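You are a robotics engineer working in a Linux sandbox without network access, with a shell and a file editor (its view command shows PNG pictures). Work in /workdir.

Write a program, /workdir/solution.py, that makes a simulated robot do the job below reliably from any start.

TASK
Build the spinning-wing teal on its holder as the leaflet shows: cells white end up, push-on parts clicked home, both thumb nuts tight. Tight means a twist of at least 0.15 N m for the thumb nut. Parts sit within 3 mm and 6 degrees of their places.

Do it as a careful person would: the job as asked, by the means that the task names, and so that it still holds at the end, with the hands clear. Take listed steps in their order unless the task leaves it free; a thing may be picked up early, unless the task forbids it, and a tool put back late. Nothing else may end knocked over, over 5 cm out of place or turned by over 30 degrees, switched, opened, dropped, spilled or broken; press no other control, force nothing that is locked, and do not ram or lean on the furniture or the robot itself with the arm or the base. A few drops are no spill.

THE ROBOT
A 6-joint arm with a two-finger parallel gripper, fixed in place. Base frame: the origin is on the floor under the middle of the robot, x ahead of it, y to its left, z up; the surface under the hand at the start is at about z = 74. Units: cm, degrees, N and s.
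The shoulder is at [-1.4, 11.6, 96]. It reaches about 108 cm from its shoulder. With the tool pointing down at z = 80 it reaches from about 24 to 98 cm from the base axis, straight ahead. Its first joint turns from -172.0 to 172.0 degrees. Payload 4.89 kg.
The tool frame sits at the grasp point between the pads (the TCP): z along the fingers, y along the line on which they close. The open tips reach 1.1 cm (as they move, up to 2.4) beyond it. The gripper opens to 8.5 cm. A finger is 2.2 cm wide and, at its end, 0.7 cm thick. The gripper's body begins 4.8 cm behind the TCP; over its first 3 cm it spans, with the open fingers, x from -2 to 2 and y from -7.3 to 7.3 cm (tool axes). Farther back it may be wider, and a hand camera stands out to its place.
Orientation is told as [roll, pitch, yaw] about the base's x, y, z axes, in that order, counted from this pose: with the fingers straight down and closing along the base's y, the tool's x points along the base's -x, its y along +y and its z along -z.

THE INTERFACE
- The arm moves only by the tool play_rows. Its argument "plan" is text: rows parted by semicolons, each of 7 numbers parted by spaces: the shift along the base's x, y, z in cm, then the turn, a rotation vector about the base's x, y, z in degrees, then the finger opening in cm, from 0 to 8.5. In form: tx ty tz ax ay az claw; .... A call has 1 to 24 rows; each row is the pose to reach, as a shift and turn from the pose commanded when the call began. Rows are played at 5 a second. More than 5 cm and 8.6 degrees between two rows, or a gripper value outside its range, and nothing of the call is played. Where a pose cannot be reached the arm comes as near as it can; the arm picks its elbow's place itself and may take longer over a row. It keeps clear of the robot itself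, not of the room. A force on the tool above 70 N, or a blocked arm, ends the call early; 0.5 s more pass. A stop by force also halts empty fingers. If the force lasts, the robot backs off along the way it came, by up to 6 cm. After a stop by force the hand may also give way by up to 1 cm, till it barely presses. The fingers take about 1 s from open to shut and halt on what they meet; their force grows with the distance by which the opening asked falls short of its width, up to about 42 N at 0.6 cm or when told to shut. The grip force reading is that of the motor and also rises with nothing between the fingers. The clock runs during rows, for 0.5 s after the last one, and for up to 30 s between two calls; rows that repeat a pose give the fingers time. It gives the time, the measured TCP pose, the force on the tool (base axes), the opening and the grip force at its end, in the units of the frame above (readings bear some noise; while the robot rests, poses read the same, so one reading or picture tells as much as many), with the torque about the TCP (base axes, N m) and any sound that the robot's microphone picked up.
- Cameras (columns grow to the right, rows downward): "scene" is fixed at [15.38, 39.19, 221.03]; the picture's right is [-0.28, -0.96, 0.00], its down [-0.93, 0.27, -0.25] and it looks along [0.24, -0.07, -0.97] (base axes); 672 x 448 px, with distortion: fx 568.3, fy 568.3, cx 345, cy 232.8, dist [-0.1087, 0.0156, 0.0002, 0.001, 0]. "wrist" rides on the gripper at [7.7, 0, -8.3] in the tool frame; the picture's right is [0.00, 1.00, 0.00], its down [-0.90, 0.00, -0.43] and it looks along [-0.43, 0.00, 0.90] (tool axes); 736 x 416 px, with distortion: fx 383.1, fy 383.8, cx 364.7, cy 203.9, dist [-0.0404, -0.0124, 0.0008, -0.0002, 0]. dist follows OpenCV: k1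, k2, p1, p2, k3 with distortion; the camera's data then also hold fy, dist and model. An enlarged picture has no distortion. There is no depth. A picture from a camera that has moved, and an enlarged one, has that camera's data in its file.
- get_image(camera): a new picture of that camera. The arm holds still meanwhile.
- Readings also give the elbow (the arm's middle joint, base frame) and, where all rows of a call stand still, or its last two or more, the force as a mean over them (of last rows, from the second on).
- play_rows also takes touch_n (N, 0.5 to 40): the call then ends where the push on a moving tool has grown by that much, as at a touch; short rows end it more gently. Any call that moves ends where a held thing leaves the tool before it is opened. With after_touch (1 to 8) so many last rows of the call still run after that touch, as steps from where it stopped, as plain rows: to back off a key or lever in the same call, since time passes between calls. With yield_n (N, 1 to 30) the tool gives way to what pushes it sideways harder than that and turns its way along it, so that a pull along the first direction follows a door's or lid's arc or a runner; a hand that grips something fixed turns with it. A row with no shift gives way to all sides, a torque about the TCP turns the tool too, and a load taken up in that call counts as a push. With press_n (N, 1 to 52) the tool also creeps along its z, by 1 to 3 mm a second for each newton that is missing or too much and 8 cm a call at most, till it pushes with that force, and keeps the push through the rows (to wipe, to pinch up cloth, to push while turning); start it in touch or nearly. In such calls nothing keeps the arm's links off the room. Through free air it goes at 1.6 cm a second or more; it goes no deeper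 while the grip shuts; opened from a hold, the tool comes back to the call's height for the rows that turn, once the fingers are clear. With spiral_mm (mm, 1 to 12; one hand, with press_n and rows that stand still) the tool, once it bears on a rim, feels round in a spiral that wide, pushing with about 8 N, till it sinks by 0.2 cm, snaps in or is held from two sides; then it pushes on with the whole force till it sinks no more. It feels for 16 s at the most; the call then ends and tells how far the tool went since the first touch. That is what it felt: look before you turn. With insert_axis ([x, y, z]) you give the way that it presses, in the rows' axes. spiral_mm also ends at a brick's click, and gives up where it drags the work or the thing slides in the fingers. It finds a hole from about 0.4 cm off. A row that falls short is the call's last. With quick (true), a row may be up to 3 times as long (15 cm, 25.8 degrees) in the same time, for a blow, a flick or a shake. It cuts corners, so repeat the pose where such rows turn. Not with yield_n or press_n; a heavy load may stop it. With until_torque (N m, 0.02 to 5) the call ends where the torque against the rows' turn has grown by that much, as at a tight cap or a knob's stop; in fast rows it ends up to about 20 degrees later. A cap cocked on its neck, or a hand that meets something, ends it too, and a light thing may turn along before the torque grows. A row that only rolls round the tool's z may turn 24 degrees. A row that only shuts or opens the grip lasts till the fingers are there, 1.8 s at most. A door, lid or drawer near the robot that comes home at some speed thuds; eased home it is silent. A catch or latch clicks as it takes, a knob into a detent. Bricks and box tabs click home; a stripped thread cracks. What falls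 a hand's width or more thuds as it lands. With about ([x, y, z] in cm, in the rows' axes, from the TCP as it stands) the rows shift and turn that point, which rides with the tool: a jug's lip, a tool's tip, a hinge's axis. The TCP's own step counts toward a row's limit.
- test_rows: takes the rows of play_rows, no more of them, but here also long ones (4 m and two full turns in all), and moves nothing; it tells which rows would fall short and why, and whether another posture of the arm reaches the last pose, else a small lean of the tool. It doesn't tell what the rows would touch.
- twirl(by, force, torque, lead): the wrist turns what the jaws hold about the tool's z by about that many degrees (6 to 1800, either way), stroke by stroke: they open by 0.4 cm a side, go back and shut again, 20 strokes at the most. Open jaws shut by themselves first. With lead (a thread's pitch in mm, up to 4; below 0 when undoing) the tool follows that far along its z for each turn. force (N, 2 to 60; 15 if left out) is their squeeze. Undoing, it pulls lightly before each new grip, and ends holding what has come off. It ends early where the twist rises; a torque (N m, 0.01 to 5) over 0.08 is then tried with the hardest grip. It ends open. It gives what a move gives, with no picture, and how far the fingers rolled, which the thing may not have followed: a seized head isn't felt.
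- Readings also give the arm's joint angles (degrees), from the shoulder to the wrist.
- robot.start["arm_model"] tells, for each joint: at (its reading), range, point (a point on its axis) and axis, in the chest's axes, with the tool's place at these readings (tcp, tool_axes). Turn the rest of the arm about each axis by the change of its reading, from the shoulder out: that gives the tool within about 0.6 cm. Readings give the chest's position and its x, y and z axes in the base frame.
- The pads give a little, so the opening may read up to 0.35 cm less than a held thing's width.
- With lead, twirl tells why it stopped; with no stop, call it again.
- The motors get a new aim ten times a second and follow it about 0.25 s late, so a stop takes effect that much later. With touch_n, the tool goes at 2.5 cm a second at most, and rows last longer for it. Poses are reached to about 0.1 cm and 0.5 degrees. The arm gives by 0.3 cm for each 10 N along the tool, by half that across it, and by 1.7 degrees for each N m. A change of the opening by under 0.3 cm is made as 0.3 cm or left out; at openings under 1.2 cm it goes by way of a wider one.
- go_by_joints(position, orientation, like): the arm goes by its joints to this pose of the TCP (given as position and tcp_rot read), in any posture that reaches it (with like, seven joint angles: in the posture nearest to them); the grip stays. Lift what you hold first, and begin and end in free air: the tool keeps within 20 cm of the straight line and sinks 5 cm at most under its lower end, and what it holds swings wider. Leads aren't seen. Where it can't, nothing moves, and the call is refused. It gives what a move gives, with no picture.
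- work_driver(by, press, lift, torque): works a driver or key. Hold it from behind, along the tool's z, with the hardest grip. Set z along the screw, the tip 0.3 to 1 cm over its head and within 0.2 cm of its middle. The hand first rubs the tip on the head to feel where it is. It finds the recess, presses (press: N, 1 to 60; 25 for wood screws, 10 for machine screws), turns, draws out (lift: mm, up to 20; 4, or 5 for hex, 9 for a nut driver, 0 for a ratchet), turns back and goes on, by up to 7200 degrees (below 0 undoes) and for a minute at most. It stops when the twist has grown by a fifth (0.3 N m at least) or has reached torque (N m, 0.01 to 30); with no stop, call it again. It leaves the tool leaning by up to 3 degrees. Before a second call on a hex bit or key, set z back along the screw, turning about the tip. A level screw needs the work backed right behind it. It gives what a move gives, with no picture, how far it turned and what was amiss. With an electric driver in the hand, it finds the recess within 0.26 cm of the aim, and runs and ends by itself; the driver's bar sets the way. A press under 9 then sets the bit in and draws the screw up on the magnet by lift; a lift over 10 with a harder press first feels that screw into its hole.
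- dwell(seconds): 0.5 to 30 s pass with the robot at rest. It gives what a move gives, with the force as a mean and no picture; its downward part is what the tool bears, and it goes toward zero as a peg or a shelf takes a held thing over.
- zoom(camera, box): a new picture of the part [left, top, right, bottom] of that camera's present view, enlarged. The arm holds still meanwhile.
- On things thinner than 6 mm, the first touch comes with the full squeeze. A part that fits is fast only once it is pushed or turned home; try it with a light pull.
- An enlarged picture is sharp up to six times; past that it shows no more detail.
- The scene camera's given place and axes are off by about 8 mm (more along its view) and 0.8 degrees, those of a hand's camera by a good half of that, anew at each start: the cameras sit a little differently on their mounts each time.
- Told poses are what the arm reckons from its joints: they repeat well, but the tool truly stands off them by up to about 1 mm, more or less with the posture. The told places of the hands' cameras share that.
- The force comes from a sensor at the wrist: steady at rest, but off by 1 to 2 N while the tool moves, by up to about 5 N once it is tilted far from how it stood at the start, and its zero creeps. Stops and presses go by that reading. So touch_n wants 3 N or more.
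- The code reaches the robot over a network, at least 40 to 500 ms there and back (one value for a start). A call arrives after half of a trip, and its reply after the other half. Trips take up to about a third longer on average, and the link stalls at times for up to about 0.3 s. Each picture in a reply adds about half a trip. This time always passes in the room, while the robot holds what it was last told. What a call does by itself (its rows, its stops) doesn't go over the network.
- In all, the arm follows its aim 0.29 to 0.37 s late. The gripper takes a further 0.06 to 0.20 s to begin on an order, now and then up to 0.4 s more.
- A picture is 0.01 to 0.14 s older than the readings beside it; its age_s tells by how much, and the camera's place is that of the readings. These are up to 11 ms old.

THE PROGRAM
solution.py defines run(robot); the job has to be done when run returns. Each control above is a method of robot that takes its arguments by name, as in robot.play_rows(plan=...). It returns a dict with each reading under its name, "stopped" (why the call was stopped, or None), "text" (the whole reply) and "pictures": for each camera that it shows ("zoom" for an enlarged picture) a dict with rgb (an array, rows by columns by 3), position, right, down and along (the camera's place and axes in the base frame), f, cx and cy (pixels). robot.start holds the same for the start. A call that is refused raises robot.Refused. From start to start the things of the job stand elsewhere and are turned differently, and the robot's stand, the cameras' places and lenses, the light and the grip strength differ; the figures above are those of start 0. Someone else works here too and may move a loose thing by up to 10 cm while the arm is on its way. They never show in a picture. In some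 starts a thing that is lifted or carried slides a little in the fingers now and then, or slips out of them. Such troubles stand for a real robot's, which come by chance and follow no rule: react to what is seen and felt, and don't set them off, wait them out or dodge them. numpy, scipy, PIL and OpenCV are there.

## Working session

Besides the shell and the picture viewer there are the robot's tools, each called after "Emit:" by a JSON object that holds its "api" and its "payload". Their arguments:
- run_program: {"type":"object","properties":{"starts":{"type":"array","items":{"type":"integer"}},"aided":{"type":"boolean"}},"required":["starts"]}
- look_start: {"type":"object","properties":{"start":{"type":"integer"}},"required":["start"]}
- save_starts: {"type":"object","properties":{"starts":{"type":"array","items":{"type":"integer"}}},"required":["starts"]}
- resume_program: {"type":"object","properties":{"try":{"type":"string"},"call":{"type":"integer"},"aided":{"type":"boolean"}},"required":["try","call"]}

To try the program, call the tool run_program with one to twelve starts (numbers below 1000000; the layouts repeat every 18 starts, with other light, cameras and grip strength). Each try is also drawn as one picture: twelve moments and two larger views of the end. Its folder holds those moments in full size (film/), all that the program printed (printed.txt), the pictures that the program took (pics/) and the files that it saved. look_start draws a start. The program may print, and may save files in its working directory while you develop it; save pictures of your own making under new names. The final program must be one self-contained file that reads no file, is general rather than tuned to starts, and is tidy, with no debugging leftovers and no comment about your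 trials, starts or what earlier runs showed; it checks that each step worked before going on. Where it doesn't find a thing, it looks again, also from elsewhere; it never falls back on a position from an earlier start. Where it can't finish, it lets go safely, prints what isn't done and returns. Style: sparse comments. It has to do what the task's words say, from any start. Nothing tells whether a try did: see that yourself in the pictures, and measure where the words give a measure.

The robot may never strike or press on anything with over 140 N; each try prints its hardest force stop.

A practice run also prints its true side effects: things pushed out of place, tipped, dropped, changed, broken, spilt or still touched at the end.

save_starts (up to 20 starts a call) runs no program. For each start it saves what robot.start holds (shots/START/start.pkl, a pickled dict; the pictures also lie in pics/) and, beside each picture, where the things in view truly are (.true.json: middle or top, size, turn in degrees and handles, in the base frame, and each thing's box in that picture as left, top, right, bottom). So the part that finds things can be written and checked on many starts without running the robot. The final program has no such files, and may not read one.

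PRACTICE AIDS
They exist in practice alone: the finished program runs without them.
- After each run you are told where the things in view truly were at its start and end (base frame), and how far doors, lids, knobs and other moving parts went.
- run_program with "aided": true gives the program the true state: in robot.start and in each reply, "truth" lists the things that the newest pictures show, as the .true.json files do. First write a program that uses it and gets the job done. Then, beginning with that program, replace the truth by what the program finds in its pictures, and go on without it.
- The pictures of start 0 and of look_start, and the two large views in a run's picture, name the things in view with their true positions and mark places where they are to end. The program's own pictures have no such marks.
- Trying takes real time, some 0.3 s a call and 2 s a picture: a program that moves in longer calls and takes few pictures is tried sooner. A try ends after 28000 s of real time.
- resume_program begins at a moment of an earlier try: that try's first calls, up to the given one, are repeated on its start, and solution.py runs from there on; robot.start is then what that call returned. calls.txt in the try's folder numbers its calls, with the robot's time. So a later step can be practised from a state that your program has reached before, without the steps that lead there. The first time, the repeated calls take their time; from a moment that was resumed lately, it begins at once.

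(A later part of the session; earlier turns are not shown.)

View /workdir/pics/m.png

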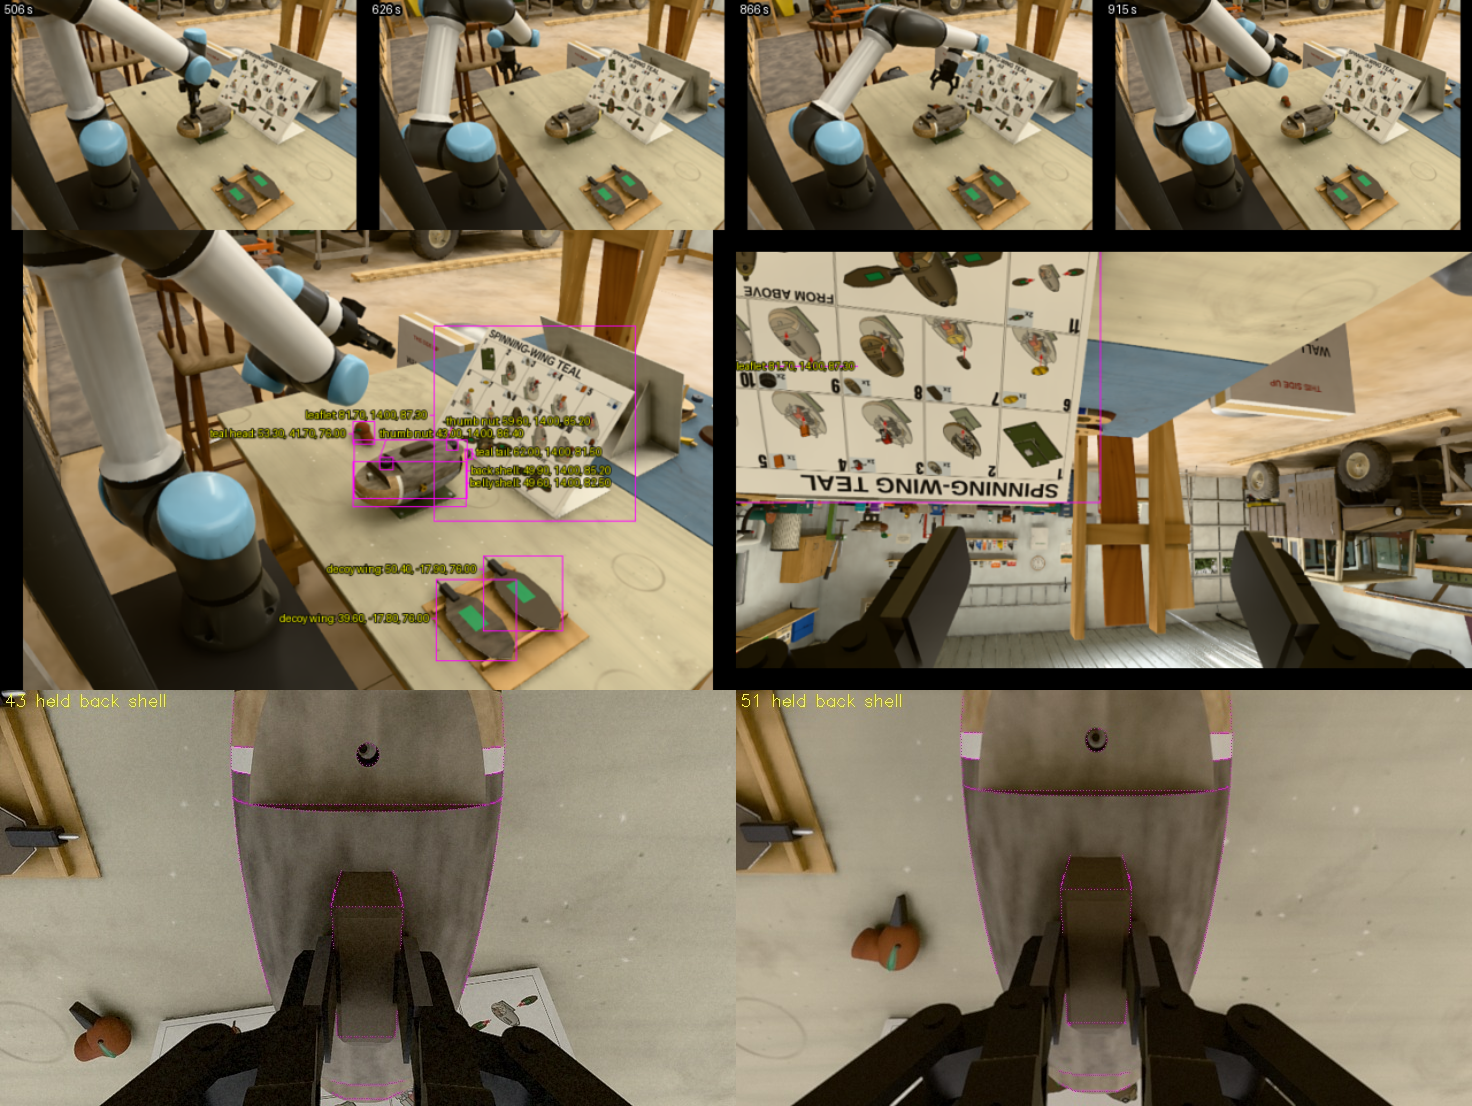

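```bash
cd /workdir; wc -l dev/*.py; cat dev/geo.py
```

```text
   171 dev/arm.py
    27 dev/ba.py
   307 dev/bench.py
    12 dev/build.py
    34 dev/colours.py
     4 dev/common0.py
    37 dev/data.py
    58 dev/devlog.py
     4 dev/devsol.py
    18 dev/e1.py
    30 dev/e2.py
    30 dev/e3.py
    14 dev/e4.py
     9 dev/ed.py
    48 dev/explib.py
    16 dev/explib2.py
   290 dev/geo.py
   312 dev/job.py
    79 dev/kinds.py
    34 dev/l_belly.py
    22 dev/l_fing.py
    19 dev/l_holder.py
    19 dev/l_joint.py
    54 dev/l_small.py
    51 dev/l_small2.py
    84 dev/learn.py
    65 dev/mock.py
    16 dev/mont.py
     5 dev/om.py
   154 dev/parts.py
   103 dev/plan.py
   255 dev/see.py
     5 dev/sv.py
    10 dev/t1.py
    24 dev/t2.py
    16 dev/t3.py
  2436 total
from collections import namedtuple
from contextlib import suppress
from functools import cached_property, lru_cache
from itertools import islice

import numpy as np
import cv2
from scipy.interpolate import CubicSpline
from scipy.spatial import ConvexHull, cKDTree
from scipy.spatial.transform import Rotation

UP = np.array([0.0, 0.0, 1.0])
TABLE = 74.0
Solid = namedtuple('Solid', 'planes points middle radius paint')


class Trouble(Exception):
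    """A step did not work out."""


class Slipped(Trouble):
    """What the fingers held has left them."""


class Stopped(Trouble):
    """The arm has met something on its way."""


def unit(v):
    v = np.asarray(v, float)
    return v / np.maximum(np.linalg.norm(v, axis=-1, keepdims=True), 1e-12)


def shift(x=0.0, y=0.0, z=0.0):
    T = np.eye(4)
    T[:3, 3] = x, y, z
    return T


def turn(axis, deg):
    T = np.eye(4)
    axis = np.eye(3)['xyz'.index(axis)] if isinstance(axis, str) else unit(axis)
    T[:3, :3] = Rotation.from_rotvec(axis * deg, degrees=True).as_matrix()
    return T


def twist(v):
    T = shift(*v[:3])
    T[:3, :3] = Rotation.from_rotvec(v[3:]).as_matrix()
    return T


def inv(T):
    return np.linalg.inv(T)


def apply(T, P):
    return np.asarray(P, float) @ T[:3, :3].T + T[:3, 3]


def rotvec(T):
    return Rotation.from_matrix(T[:3, :3]).as_rotvec(degrees=True)


def heading(v):
    return np.degrees(np.arctan2(v[1], v[0]))


def wrap(deg):
    return (deg + 180.0) % 360.0 - 180.0


def ring(x, y, z, r, n=20):
    a = 2 * np.pi * np.arange(n) / n
    return np.column_stack([x + r * np.cos(a), y + r * np.sin(a), np.full(n, float(z))])


def rect(x0, x1, y0, y1, z):
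    return np.array([(x0, y0, z), (x1, y0, z), (x1, y1, z), (x0, y1, z)], float)


def mirrored(half, z):
    """A closed outline from its half on the +y side."""
    pts = list(half) + [(x, -y) for x, y in reversed(half) if y != 0]
    return np.array([(x, y, z) for x, y in pts], float)


def box(x0, x1, y0, y1, z0, z1, c=0.0):
    if c == 0:
        return np.vstack([rect(x0, x1, y0, y1, z0), rect(x0, x1, y0, y1, z1)])
    return np.vstack([box(x0, x1, y0 + c, y1 - c, z0 + c, z1 - c), box(x0 + c, x1 - c, y0, y1, z0 + c, z1 - c),
                      box(x0 + c, x1 - c, y0 + c, y1 - c, z0, z1)])


def lathe(x, y, *profile):
    """A round solid from (z, radius) pairs."""
    return np.vstack([ring(x, y, z, r) for z, r in profile])


class Shape:
    """A part as convex solids, with the edges and colours that it shows."""

    def __init__(self):
        self.vertices, self.edges, self.solids, self.patches = np.zeros((0, 3)), [], [], []
        self.samples = {}

    def solid(self, pts, paint=None, edges=True, crease=35.0, floor=-np.inf):
        hull = ConvexHull(pts)
        planes, middle = hull.equations, (pts.min(0) + pts.max(0)) / 2
        self.solids.append(Solid(np.unique(planes.round(6), axis=0), pts, middle,
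                                 np.linalg.norm(pts - middle, axis=1).max(), paint))
        base, self.vertices = len(self.vertices), np.vstack([self.vertices, pts])
        for f, others in enumerate(hull.neighbors if edges else []):
            for k, g in enumerate(others):
                bend = planes[f, :3] @ planes[g, :3]
                i, j = np.delete(hull.simplices[f], k)
                if f < g and bend < 0.9999 and max(pts[i, 2], pts[j, 2]) > floor:
                    self.edges.append((base + i, base + j, *planes[f, :3], *planes[g, :3],
                                       bend > np.cos(np.radians(crease))))
        return self

    def line(self, pts, normal=UP, closed=True):
        base, self.vertices = len(self.vertices), np.vstack([self.vertices, pts])
        for i in range(len(pts) - (not closed)):
            self.edges.append((base + i, base + (i + 1) % len(pts), *normal, *normal, False))
        return self

    def patch(self, pts, paint, normal=UP):
        self.patches.append((pts, paint, np.array(normal)))
        return self

    @cached_property
    def middle(self):
        return (self.vertices.min(0) + self.vertices.max(0)) / 2

    @cached_property
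    def paints(self):
        return sorted({s.paint for s in self.solids if s.paint} | {p[1] for p in self.patches if p[1]})

    @cached_property
    def skin(self):
        """Points along all edges of the solids."""
        out = []
        for solid in self.solids:
            faces = ConvexHull(solid.points).simplices
            out.append(solid.points)
            for a, b in solid.points[np.unique(np.sort(np.vstack([faces[:, :2], faces[:, 1:], faces[:, ::2]])), axis=0)]:
                out.append(np.linspace(a, b, int(np.linalg.norm(b - a) / max(0.35, solid.radius / 8)) + 2)[1:-1])
        P = np.vstack(out)
        return P[np.unique((P / 0.25).round(), axis=0, return_index=True)[1]]

    @cached_property
    def radius(self):
        return np.linalg.norm(self.vertices - self.middle, axis=1).max()

    def within(self, P, margin):
        P = P[np.linalg.norm(P - self.middle, axis=1) < self.radius + margin]
        for planes, _, middle, radius, _ in self.solids if len(P) else ():
            near = P[np.linalg.norm(P - middle, axis=1) < radius + margin]
            if ((near @ planes[:, :3].T + planes[:, 3]).max(1) < margin).any():
                return True
        return False

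    def sampled(self, step):
        if step not in self.samples:
            E = np.array(self.edges, float)
            ends = E[:, :2].astype(int)
            length = np.linalg.norm(self.vertices[ends[:, 1]] - self.vertices[ends[:, 0]], axis=1)
            count = np.maximum(1, np.round(length / step)).astype(int)
            e = np.repeat(np.arange(len(E)), count)
            t = np.concatenate([(np.arange(n) + 0.5) / n for n in count])
            self.samples[step] = (ends[e], t[:, None], E[e, 2:5], E[e, 5:8], E[e, 8] > 0,
                                  np.minimum(1.0, length / count / step)[e])
        return self.samples[step]

    def hides(self, eye, P, margin=-0.02):
        hidden = np.zeros(len(P), bool)
        sight = unit(P - eye)
        for planes, _, middle, radius, _ in self.solids:
            k = np.flatnonzero(np.linalg.norm(np.cross(sight, middle - eye), axis=1) < radius + abs(margin))
            a = P[k] @ planes[:, :3].T + planes[:, 3] - margin
            b = planes[:, :3] @ eye + planes[:, 3] - margin
            with np.errstate(divide='ignore', invalid='ignore'):
                s = a / (a - b)
            enter = np.where((a > 0) & (b <= 0), s, 0).max(1)
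            leave = np.where((a <= 0) & (b > 0), s, 1).min(1)
            hidden[k] |= (enter < leave) & ~((a > 0) & (b > 0)).any(1)
        return hidden

    def visible(self, eye, step):
        """Points, directions and weights of the edges that show from eye, with their sample numbers."""
        ends, t, n1, n2, smooth, weight = self.sampled(step)
        a, b = self.vertices[ends[:, 0]], self.vertices[ends[:, 1]]
        P = a + t * (b - a)
        sight = unit(eye - P)
        f1, f2 = (sight * n1).sum(1), (sight * n2).sum(1)
        k = np.flatnonzero(np.where(smooth, f1 * f2 < 0, np.maximum(f1, f2) > 0.1))
        k = k[~self.hides(eye, P[k])]
        return P[k], unit(b - a)[k], weight[k], k


def collides(shape, pose, others, margin):
    """Whether the shape comes within margin of any of the other shapes, given with their poses."""
    for other, at in others:
        T = inv(at) @ pose
        if np.linalg.norm(apply(T, shape.middle) - other.middle) < shape.radius + other.radius + margin:
            if other.within(apply(T, shape.skin), margin) or shape.within(apply(inv(T), other.skin), margin):
                return True
    return False


def lowest(shape, pose):
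    return (shape.vertices @ pose[2, :3]).min() + pose[2, 3]


class View:
    """A picture without distortion, with the pose of the tool that carried the camera."""

    def __init__(self, pic, tool, mount, blockers=()):
        self.rgb, self.f, self.centre = pic['rgb'], pic['f'], np.array([pic['cx'], pic['cy']])
        self.tool, self.mount, self.blockers = tool, mount, list(blockers)
        self.size = np.array(self.rgb.shape[1::-1])
        self.tone = cv2.GaussianBlur(np.sqrt(self.rgb.astype(np.float32) / 255 + 0.02), (0, 0), 0.9)

    @property
    def camera(self):
        return self.tool @ self.mount

    def project(self, P):
        Q = apply(inv(self.camera), P)
        return self.f * Q[..., :2] / np.maximum(Q[..., 2:], 0.5) + self.centre

    def on_plane(self, uv, z):
        uv = np.asarray(uv, float)
        C = self.camera
        ray = np.concatenate([(uv - self.centre) / self.f, np.ones(uv.shape[:-1] + (1,))], -1) @ C[:3, :3].T
        return C[:3, 3] + ray * (z - C[2, 3]) / np.minimum(ray[..., 2:], -1e-3)

    def at(self, image, P):
        """The image's values where these points show, and 0 for those out of view."""
        uv = np.clip(np.rint(self.project(P)), -1, self.size).astype(int) + 1
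        return np.pad(image, 1)[uv[..., 1], uv[..., 0]]

    def grain(self, blur):
        """Each pixel's edge direction as a complex number of twice its angle and of size 0 to 1."""
        slope = cv2.Sobel(self.tone, -1, 1, 0) + 1j * cv2.Sobel(self.tone, -1, 0, 1)
        square = (slope ** 2).sum(2)
        x, y, size = (cv2.GaussianBlur(k, (0, 0), max(blur, 0.5)) for k in (square.real, square.imag, abs(square)))
        return (x + 1j * y) / (size + 0.02 / max(blur, 1))

    def outline(self, shape, pose, step):
        """The shape's edge points in view: own frame, pixel, normal in the picture, weight, pixels per cm."""
        eye = self.camera[:3, 3]
        P, D, w, k = shape.visible(apply(inv(pose), eye), step)
        W = apply(pose, P)
        uv = self.project(W)
        scale = self.f / np.linalg.norm(W - eye, axis=1)
        d = (self.project(apply(pose, P + 0.01 * D)) - uv) * 100
        ok = ((uv > 5) & (uv < self.size - 6)).all(1) & (np.linalg.norm(d, axis=1) > 0.25 * scale)
        for other, at in self.blockers:
            if other is not shape:
                ok[ok] = ~other.hides(apply(inv(at), eye), apply(inv(at), W[ok]), 0.05)
        return P[ok], uv[ok], unit(d[ok])[:, ::-1] * [1, -1], w[ok], scale[ok], k[ok]

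    def edges_near(self, uv, normal, reach):
        """For each point, the offset along its normal (pixels) and the strength of the likeliest edge."""
        n = int(np.ceil(reach)) + 2
        offs = np.arange(-n, n + 1, dtype=float)
        along = normal[:, ::-1] * [1, -1]
        profile = 0
        for side in (-2, 0, 2):
            xy = ((uv + side * along)[:, None] + offs[:, None] * normal[:, None]).astype(np.float32)
            profile = profile + cv2.remap(self.tone, xy[..., 0], xy[..., 1], cv2.INTER_LINEAR,
                                          borderMode=cv2.BORDER_REPLICATE) / 3
        g = np.linalg.norm(profile[:, 2:] - profile[:, :-2], axis=2)
        mid, offs = g[:, 1:-1], offs[2:-2]
        peak = (mid >= g[:, :-2]) & (mid >= g[:, 2:])
        best = (peak * np.minimum(mid, 0.15) * np.exp(-(offs / reach) ** 2)).argmax(1)
        i = np.arange(len(uv))
        lo, top, hi = g[i, best], g[i, best + 1], g[i, best + 2]
        sub = np.clip(0.5 * (hi - lo) / np.maximum(2 * top - lo - hi, 1e-6), -0.5, 0.5)
        return offs[best] + sub, top * peak[i, best]


def hull_line(radii, z, x0=0.0, stretch=2.4, n=64):
    """A smooth symmetric outline from radii at even angles, nose to tail."""
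    a = np.linspace(0, np.pi, len(radii))
    t = np.linspace(-np.pi, np.pi, n, endpoint=False)
    r = CubicSpline(a, radii, bc_type='clamped')(abs(t))
    return np.column_stack([x0 + stretch * r * np.cos(t), r * np.sin(t), np.full(n, float(z))])
```

```bash
cd /workdir; cat dev/parts.py dev/kinds.py
```

```text
from geo import *

HULL = (5.53, 5.76, 6.09, 5.93, 5.516, 5.5, 5.678, 5.79, 5.715)


def holder_shape():
    s = Shape().solid(box(-7.5, 7.5, -4, 4, 0, 0.35), 'olive', floor=0.2)
    s.solid(box(-4.46, 5.38, -2.11, 2.11, 3.42, 4), 'olive')
    s.solid(box(0.8, 3.2, -1.2, 1.2, 0.4, 3.4), edges=False)
    for x, y, z in rect(-6.495, 6.495, -3, 3, 0.55):
        s.line(ring(x, y, z, 0.41))
    s.solid(np.vstack([box(1.2, 2.8, -0.8, 0.8, 4, 4.67), rect(1.372, 2.628, -0.628, 0.628, 4.96)]), crease=25, floor=4.1)
    return s.line(ring(-3, 0, 4.9, 0.255)).patch(rect(1.3, 2.7, -0.7, 0.7, 4.96), 'pale')


def belly_shape():
    s, rim = Shape(), hull_line(HULL, 3.98)
    for a, b in ((2, 16), (18, 47), (49, 63)):
        s.line(rim[a:b], closed=False)
    for g in (1, -1):
        for line in ([(5.38, 0), (5.38, 1.79), (3.59, 3.585), (2.24, 3.585), (2.24, 5.4)],
                     [(-8.59, 0), (-8.59, 1.79), (-6.8, 3.585), (0.55, 3.585), (0.55, 5.4)],
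                     [(-9.02, 0), (-9.02, 1.36), (-13.1, 1.36)]):
            s.line(np.array([(x, g * y, 3.98) for x, y in line]), closed=False)
        for wall in ([(-9, 1.3), (-6.8, 3.6), (0.5, 3.6), (0.5, 5.5), (-9, 4.3)],
                     [(2.25, 3.6), (3.6, 3.6), (7, 0.2), (7, 5.2), (2.25, 5.5)],
                     [(-9, 1.4), (-9, 4.3), (-13.2, 1.4)]):
            s.solid(np.array([(x, g * y, z) for x, y in wall for z in (0.5, 3.98)]), edges=False)
        s.solid(lathe(-5.9, g * 2.5, (1.4, 0.3), (5.3, 0.3), (5.6, 0.155)), crease=50, floor=2)
    s.solid(box(5.4, 12.5, -3.5, 3.5, 0.5, 3.98), edges=False).solid(box(-9, -8.6, -2, 2, 0.5, 3.98), edges=False)
    s.solid(np.vstack([hull_line(HULL, 1.38, n=24) * [0.85, 0.85, 1], hull_line(HULL, 0, n=24) * [0.5, 0.5, 1]]), edges=False)
    for x, foot, top in ((6.6, 4, 8.87), (-10, 3.05, 7.69)):
        s.solid(lathe(x, 0, (foot, 0.27), (top - 0.15, 0.27), (top, 0.195)), crease=30, floor=foot + 0.1)
    for x0, x1, y, z in ((-0.23, 4.57, 1.49, 2.25), (-2.77, -1.39, 1.53, 2.2)):
        s.line(rect(x0, x1, -y, y, z)).line(rect(x0 - 0.26, x1 + 0.26, -y - 0.26, y + 0.26, z))
    for x in (-4.8, -7):
        s.line(ring(x, 0, 2.98, 0.886)).line(ring(x, 0, 2.98, 1.1))
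    cavity = mirrored([(5.38, 1.79), (3.59, 3.585), (-6.8, 3.585), (-8.59, 1.79)], 3.98)
    return s.patch(rim, 'pale').patch(cavity, 'dark').patch(rect(-13.2, -9, -1.36, 1.36, 3.98), None)


def back_shape():
    rim = hull_line(HULL, 0)[:31:-1]
    height = CubicSpline([-13.7, -12, -9, -5, 0, 5, 9, 12, 13.3], [0.8, 2.83, 4.18, 4.81, 4.96, 4.77, 4.05, 2.69, 1.02])

    def arc(x, top):
        h = float(height(x))
        a = np.linspace(0, np.arcsin(min(1, top / h) ** 1.2), 9)
        y, z = np.interp(x, rim[:, 0], rim[:, 1]) * np.cos(a) ** (1 / 1.2), h * np.sin(a) ** (1 / 1.2)
        return np.column_stack([np.full(18, x), np.r_[y, -y[::-1]], np.r_[z, z[::-1]]])

    s = Shape()
    for xs, top in (((-13.5, -13, -12.3, -11.3, -10, -8.5), 2.4), ((-8.5, -7, -5, -2.5, 0, 2.5, 5), 9),
                    ((5, 6.8, 8.5), 3.59), ((8.5, 10, 11.3, 12.3, 12.9), 1.78)):
        s.solid(np.vstack([arc(x, top) for x in xs]), 'brown', crease=40)
    for x in (5.98, 6.8):
        band = arc(x, 3.59)
        s.line(band[:9], unit((0, 1, 0.6)), closed=False).line(band[9:], unit((0, -1, 0.6)), closed=False)
    s.line(ring(6.6, 0, 3.59, 0.35)).line(ring(-10, 0, 2.4, 0.35))
    s.solid(np.vstack([box(9.9, 10.88, -0.49, 0.49, 1.8, 3.02), rect(9.98, 10.8, -0.41, 0.41, 3.14)]), crease=25, floor=1.9)
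    ends, middle = [(3.16, 0.84), (-5.11, 0.76)], [(2.4, 1.11), (-3.14, 1.11)]
    return s.solid(np.vstack([mirrored(ends + middle, 4.3), mirrored(ends, 4.62), mirrored(middle, 6.2)]),
                   'brown', crease=25, floor=4.4)


def motor_shape():
    s = Shape().solid(box(-1.49, 3.1, -1.39, 1.39, 0, 1.3), 'dark').solid(box(-1.4, 1.4, -1.4, 1.4, 1.3, 4.4, 0.2), 'red')
    s.solid(lathe(2.25, 0, (1.3, 0.81), (3.86, 0.81), (3.98, 0.7)), floor=1.4).patch(ring(2.25, 0, 3.98, 0.7), 'pale')
    for g in (1, -1):
        axle = shift(0, 0, 2.61) @ turn('x', -90 * g)
        s.solid(apply(axle, lathe(0, 0, (1.4, 0.395), (4.31, 0.395))))
        s.solid(apply(axle, lathe(0, 0, (4.31, 0.686), (6.19, 0.686))), 'yellow')
        s.line(apply(axle, ring(0, 0, 6.19, 0.294)), (0, g, 0))
    return s


def receiver_shape():
    foot = mirrored([(0.49, 1.24), (0.44, 1.29), (-0.44, 1.29), (-0.49, 1.24)], 0)
    return Shape().solid(np.vstack([foot, box(-0.6, 0.6, -1.4, 1.4, 0.17, 4.6, 0.05)[:16], rect(-0.55, 0.55, -1.35, 1.35, 4.6)]),
                         'orange')


def cell_shape():
    s = Shape().solid(lathe(0, 0, (0, 0.81), (2.42, 0.81)), 'blue').solid(lathe(0, 0, (2.42, 0.828), (3.28, 0.828)), 'white')
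    return s.solid(lathe(0, 0, (3.28, 0.3), (3.43, 0.3)), 'white', floor=3.3)


def bridge_shape():
    half = [(1.8, 1.2), (0.7, 3.095), (-0.7, 3.095), (-1.8, 1.2)]
    s = Shape().solid(np.vstack([mirrored(half, 0), mirrored(half, 1.11)]), 'yellow', crease=20)
    for y in (2.5, -2.5):
        s.line(ring(0, y, 1.11, 0.336)).line(ring(0, y, 0, 0.336), -UP)
    return s


def tail_shape():
    half = [(0.9, 1.305), (-4.42, 1.305), (-5.41, 0.87), (-5.8, 0.3)]
    s = Shape().solid(np.vstack([mirrored(half, 0), mirrored(half, 0.9)]), 'dark')
    return s.line(ring(0, 0, 0.9, 0.348)).line(ring(0, 0, 0, 0.348), -UP)


def nut_shape():
    s = Shape().solid(lathe(0, 0, (0.41, 1.21), (1.51, 1.21)), 'black').solid(lathe(0, 0, (0, 0.7), (0.41, 0.7)), 'black')
    return s.line(ring(0, 0, 1.51, 0.33)).line(ring(0, 0, 0, 0.33), -UP)


def head_shape():
    ball = lathe(0, 0, *[(np.sin(a), np.cos(a)) for a in np.radians(np.linspace(-82, 82, 14))])[:, [0, 2, 1]]
    s = Shape().solid(ball * [2.6, 1.73, 1.89] + [0.87, 0, 3.39], 'rust')
    s.solid(np.vstack([ring(0, 0, 0, 1.595, 24), ring(0.35, 0, 3, 1.43, 24)]), 'rust')
    s.solid(np.array([(x, g * y, z) for x, y, top in ((2.8, 0.71, 3.68), (5.52, 0.64, 2.8), (6.03, 0.55, 2.65))
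                      for g in (1, -1) for z in (2.33, top)]), 'dark')
    for g in (1, -1):
        s.solid(ball[::3] * 0.28 + [1.77, g * 1.43, 3.9], crease=60)
    return s.line(rect(-0.55, 0.55, -0.55, 0.55, 0), -UP)


def wing_shape():
    s = Shape().solid(box(-4, 0, -0.8, 0.8, -0.8, 0.7, 0.2), 'black')
    s.solid(apply(turn('y', 90), lathe(0, 0, (0, 0.255), (1.2, 0.255), (1.5, 0.12))))
    half = [(-2.62, 1.19), (-5.5, 3.4), (-11, 3.8), (-15.5, 2.39), (-17.17, 0)]
    s.solid(np.vstack([mirrored(half, 0.11), mirrored(half, -0.13)]), 'brown')
    green = rect(-10.51, -6, -1.41, 1.41, 0.17)
    return s.line(green).patch(green, 'green')


def leaflet_shape():
    return Shape().solid(np.vstack([rect(-0.7, 20, -22, 22, 0), rect(8.7, 10.6, -22, 22, 27)]))


def tip_reach(gap):
    """How far the finger tips stand beyond the TCP at this opening."""
    return np.sqrt(5.715 ** 2 - (gap / 2 - 0.6) ** 2) - 3.295


@lru_cache(maxsize=64)
def hand_shape(gap):
    s, tip, inner = Shape(), tip_reach(gap) + 0.04, gap / 2 + 0.012
    side = [(1.095, tip - 3.74)] + [(0.61 + 0.485 * np.cos(a), tip - 0.485 + 0.485 * np.sin(a))
                                    for a in np.linspace(0, np.pi / 2, 5)]
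    for g in (1, -1):
        s.solid(np.array([(m * x, g * (inner + t), z) for x, z in side for m in (1, -1) for t in (0, 0.66)]))
        s.solid(box(-0.7, 0.7, g * (inner + 0.6), g * (inner + 1.55), tip - 4, tip - 0.7), edges=False)
        s.solid(np.vstack([rect(-1.4, 1.4, g * inner, g * (inner + 2), tip - 3.7),
                           rect(-1.4, 1.4, g * (inner + 2), g * (inner + 3.6), tip - 4.6),
                           rect(-2, 2, g * 0.6, g * 7.3, -7.5)]), edges=False)
    return s


def body_shape():
    """The gripper behind its fingers, the camera and the wrist."""
    s = Shape().solid(box(-2, 2, -7.3, 7.3, -9.5, -4.8)).solid(lathe(0, 0, (-7.5, 3.9), (-15, 4.2), (-30, 5.5)))
    side = [(6.5, -8.8), (8.9, -7.6), (10, -10), (7.7, -11.2), (3, -15), (3, -13)]
    return s.solid(np.array([(x, y, z) for x, z in side for y in (-4.7, 4.7)]))
from see import *

# A hold is a place to pinch a part: the point between the pads, the line on which they close,
# the width there, the room to leave on each side, and how far the tips may go past the point.
Hold = namedtuple('Hold', 'point across width room depths')
Grip = namedtuple('Grip', 'tool width room cost')
X, Y = np.eye(3)[:2]
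UPRIGHT, OVER = shift(), turn('x', 180)
ON_X, ON_Y = [turn('y', 90), turn('y', -90)], [turn('x', 90), turn('x', -90)]
ON_BEAK = [turn('x', roll) @ turn('y', 26) for roll in (10, -10)]
FLAT, LEANING = (1.5, 1.5, 0.07, 0.3, 0.3, 20), (1.5, 1.5, 0.15, 4, 4, 20)
SNUG, LOOSE = (0.3, 0.05, 0.05, 1, 4, 1), (0.3, 0.15, 0.15, 4, 5, 4)


class Kind:
    """What is known of one kind of part.

    marks and spot: the colours that show it up, and their patches' radius. rests: the ways it can lie, of which
    the first `usual` are looked for first. alike: turns that leave it the same. twin: a turn that only a close
    look tells. lean: how far the tool may lean when it puts the part in. slack and play: how far off it may be
    on the table and in the fingers."""

    def __init__(self, name, shape, marks, spot, rests, holds=(), usual=1, alike=(), twin=None, lean=0, slack=FLAT,
                 play=SNUG):
        self.name, self.shape, self.marks, self.spot, self.rests, self.holds = name, shape, marks.split(), spot, rests, holds
        self.usual, self.alike, self.lean, self.slack = rests[:usual], [UPRIGHT, *alike], lean, slack
        self.round, self.twin, self.play = len(alike) > 4, twin, np.array(play)

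    def grip(self, hold, angle, flip, depth, side=0.0):
        """The tool's pose in the part's frame; at angle 0 it comes from above."""
        y = -np.array(hold.across) * flip
        z = apply(turn(hold.across, angle), -UP if abs(y[2]) < 0.5 else -X)
        tool = shift(*hold.point)
        tool[:3, :3] = np.column_stack([np.cross(y, z), y, z])
        cost = 8 * abs(side) + 12 * (hold.depths[0] - depth) + 25 * self.holds.index(hold)
        return Grip(tool @ shift(side, 0, depth - tip_reach(hold.width)), hold.width, hold.room, cost)

    @cached_property
    def grips(self):
        return [self.grip(hold, angle, flip, depth, side) for hold in self.holds for angle in range(0, 360, 9)
                for flip in (1, -1) for depth in hold.depths for side in (0, 0.6, -0.6)]

    @cached_property
    def final_grips(self):
        hold = self.holds[0]
        return [self.grip(hold, angle, flip, hold.depths[0] - 0.011 * abs(angle))
                for angle in range(-self.lean, self.lean + 1, 5) for flip in (1, -1)]


ROUND = [turn('z', a) for a in range(15, 360, 15)]
HALF = [turn('z', 180)]
KINDS = {k.name: k for k in (
    Kind('holder', holder_shape(), 'olive', 4.0, [UPRIGHT]),
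    Kind('wing', wing_shape(), 'green', 1.6, [shift(0, 0, 1.23), turn('y', -2.2)],
         [Hold((-1.4, 0, 0), (0, 1, 0), 1.6, 0.5, (0.55,))]),
    Kind('belly', belly_shape(), 'dark', 4.0, [UPRIGHT], [Hold((1.4, 0, 1.9), (0, 1, 0), 3.5, 0.25, (0.36,))], lean=20),
    Kind('back', back_shape(), 'brown', 5.0, [UPRIGHT], [Hold((-0.3, 0, 5.7), (0, 1, 0), 2.22, 0.7, (0.62,))], lean=30),
    Kind('motor', motor_shape(), 'red', 1.5, [UPRIGHT, *ON_X],
         [Hold((0, 0, 3.8), (0, 1, 0), 2.8, 0.6, (0.6, 0.35)), Hold((0.83, 0, 3.3), (1, 0, 0), 4.46, 0.6, (0.8, 0.5))],
         lean=10),
    Kind('head', head_shape(), 'rust', 2.0, [*ON_Y, UPRIGHT, *ON_BEAK],
         [Hold((0.87, 0, 3.4), (0, 1, 0), 3.35, 0.7, (0.9,)), Hold((2.15, 0, 2.9), (1, 0, 0), 7.75, 0.37, (1.0, 0.6)),
          Hold((0.7, 0, 2.64), (0, 0, 1), 5.28, 0.6, (1.0, 0.6))],
         usual=2, slack=LEANING, play=LOOSE),
    Kind('receiver', receiver_shape(), 'orange', 1.6, [ON_X[0], UPRIGHT, ON_Y[0], OVER],
         [Hold((0, 0, 3.6), (0, 1, 0), 2.8, 0.6, (0.9, 0.45, 0.25)), Hold((0, 0, 3.4), (1, 0, 0), 1.2, 0.6, (0.9, 0.45)),
          Hold((0, 0, 1.0), (0, 1, 0), 2.8, 0.6, (0.9, 0.45, 0.25)), Hold((0, 0, 2.3), (0, 0, 1), 4.6, 0.6, (0.4, 0.25))],
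         alike=HALF, twin=shift(0, 0, 4.6) @ turn('x', 180)),
    Kind('bridge', bridge_shape(), 'yellow', 2.0, [UPRIGHT, OVER, *ON_X],
         [Hold((0, 0, 0.6), (0, 1, 0), 6.19, 0.5, (0.42, 0.25)), Hold((0, 0, 0.6), (1, 0, 0), 3.6, 0.6, (0.42, 0.25))],
         alike=HALF),
    Kind('cell', cell_shape(), 'white blue', 0.9, [UPRIGHT, ON_X[0], OVER],
         [Hold((0, 0, 2.85), (0, 1, 0), 1.65, 0.5, (0.6, 0.35)), Hold((0, 0, 1.7), (0, 1, 0), 1.62, 0.5, (0.9, 0.45))],
         alike=ROUND),
    Kind('tail', tail_shape(), 'dark', 1.8, [UPRIGHT, OVER, *ON_Y],
         [Hold((-2.2, 0, 0.55), (0, 1, 0), 2.61, 0.5, (0.25,)), Hold((-2.45, 0, 0.55), (1, 0, 0), 6.7, 0.6, (0.35, 0.2))]),
    Kind('nut', nut_shape(), 'black', 1.3, [UPRIGHT, OVER, ON_X[0]],
         [Hold((0, 0, 0.96), (0, 1, 0), 2.4, 0.5, (0.5, 0.3))], alike=ROUND),
)}
```

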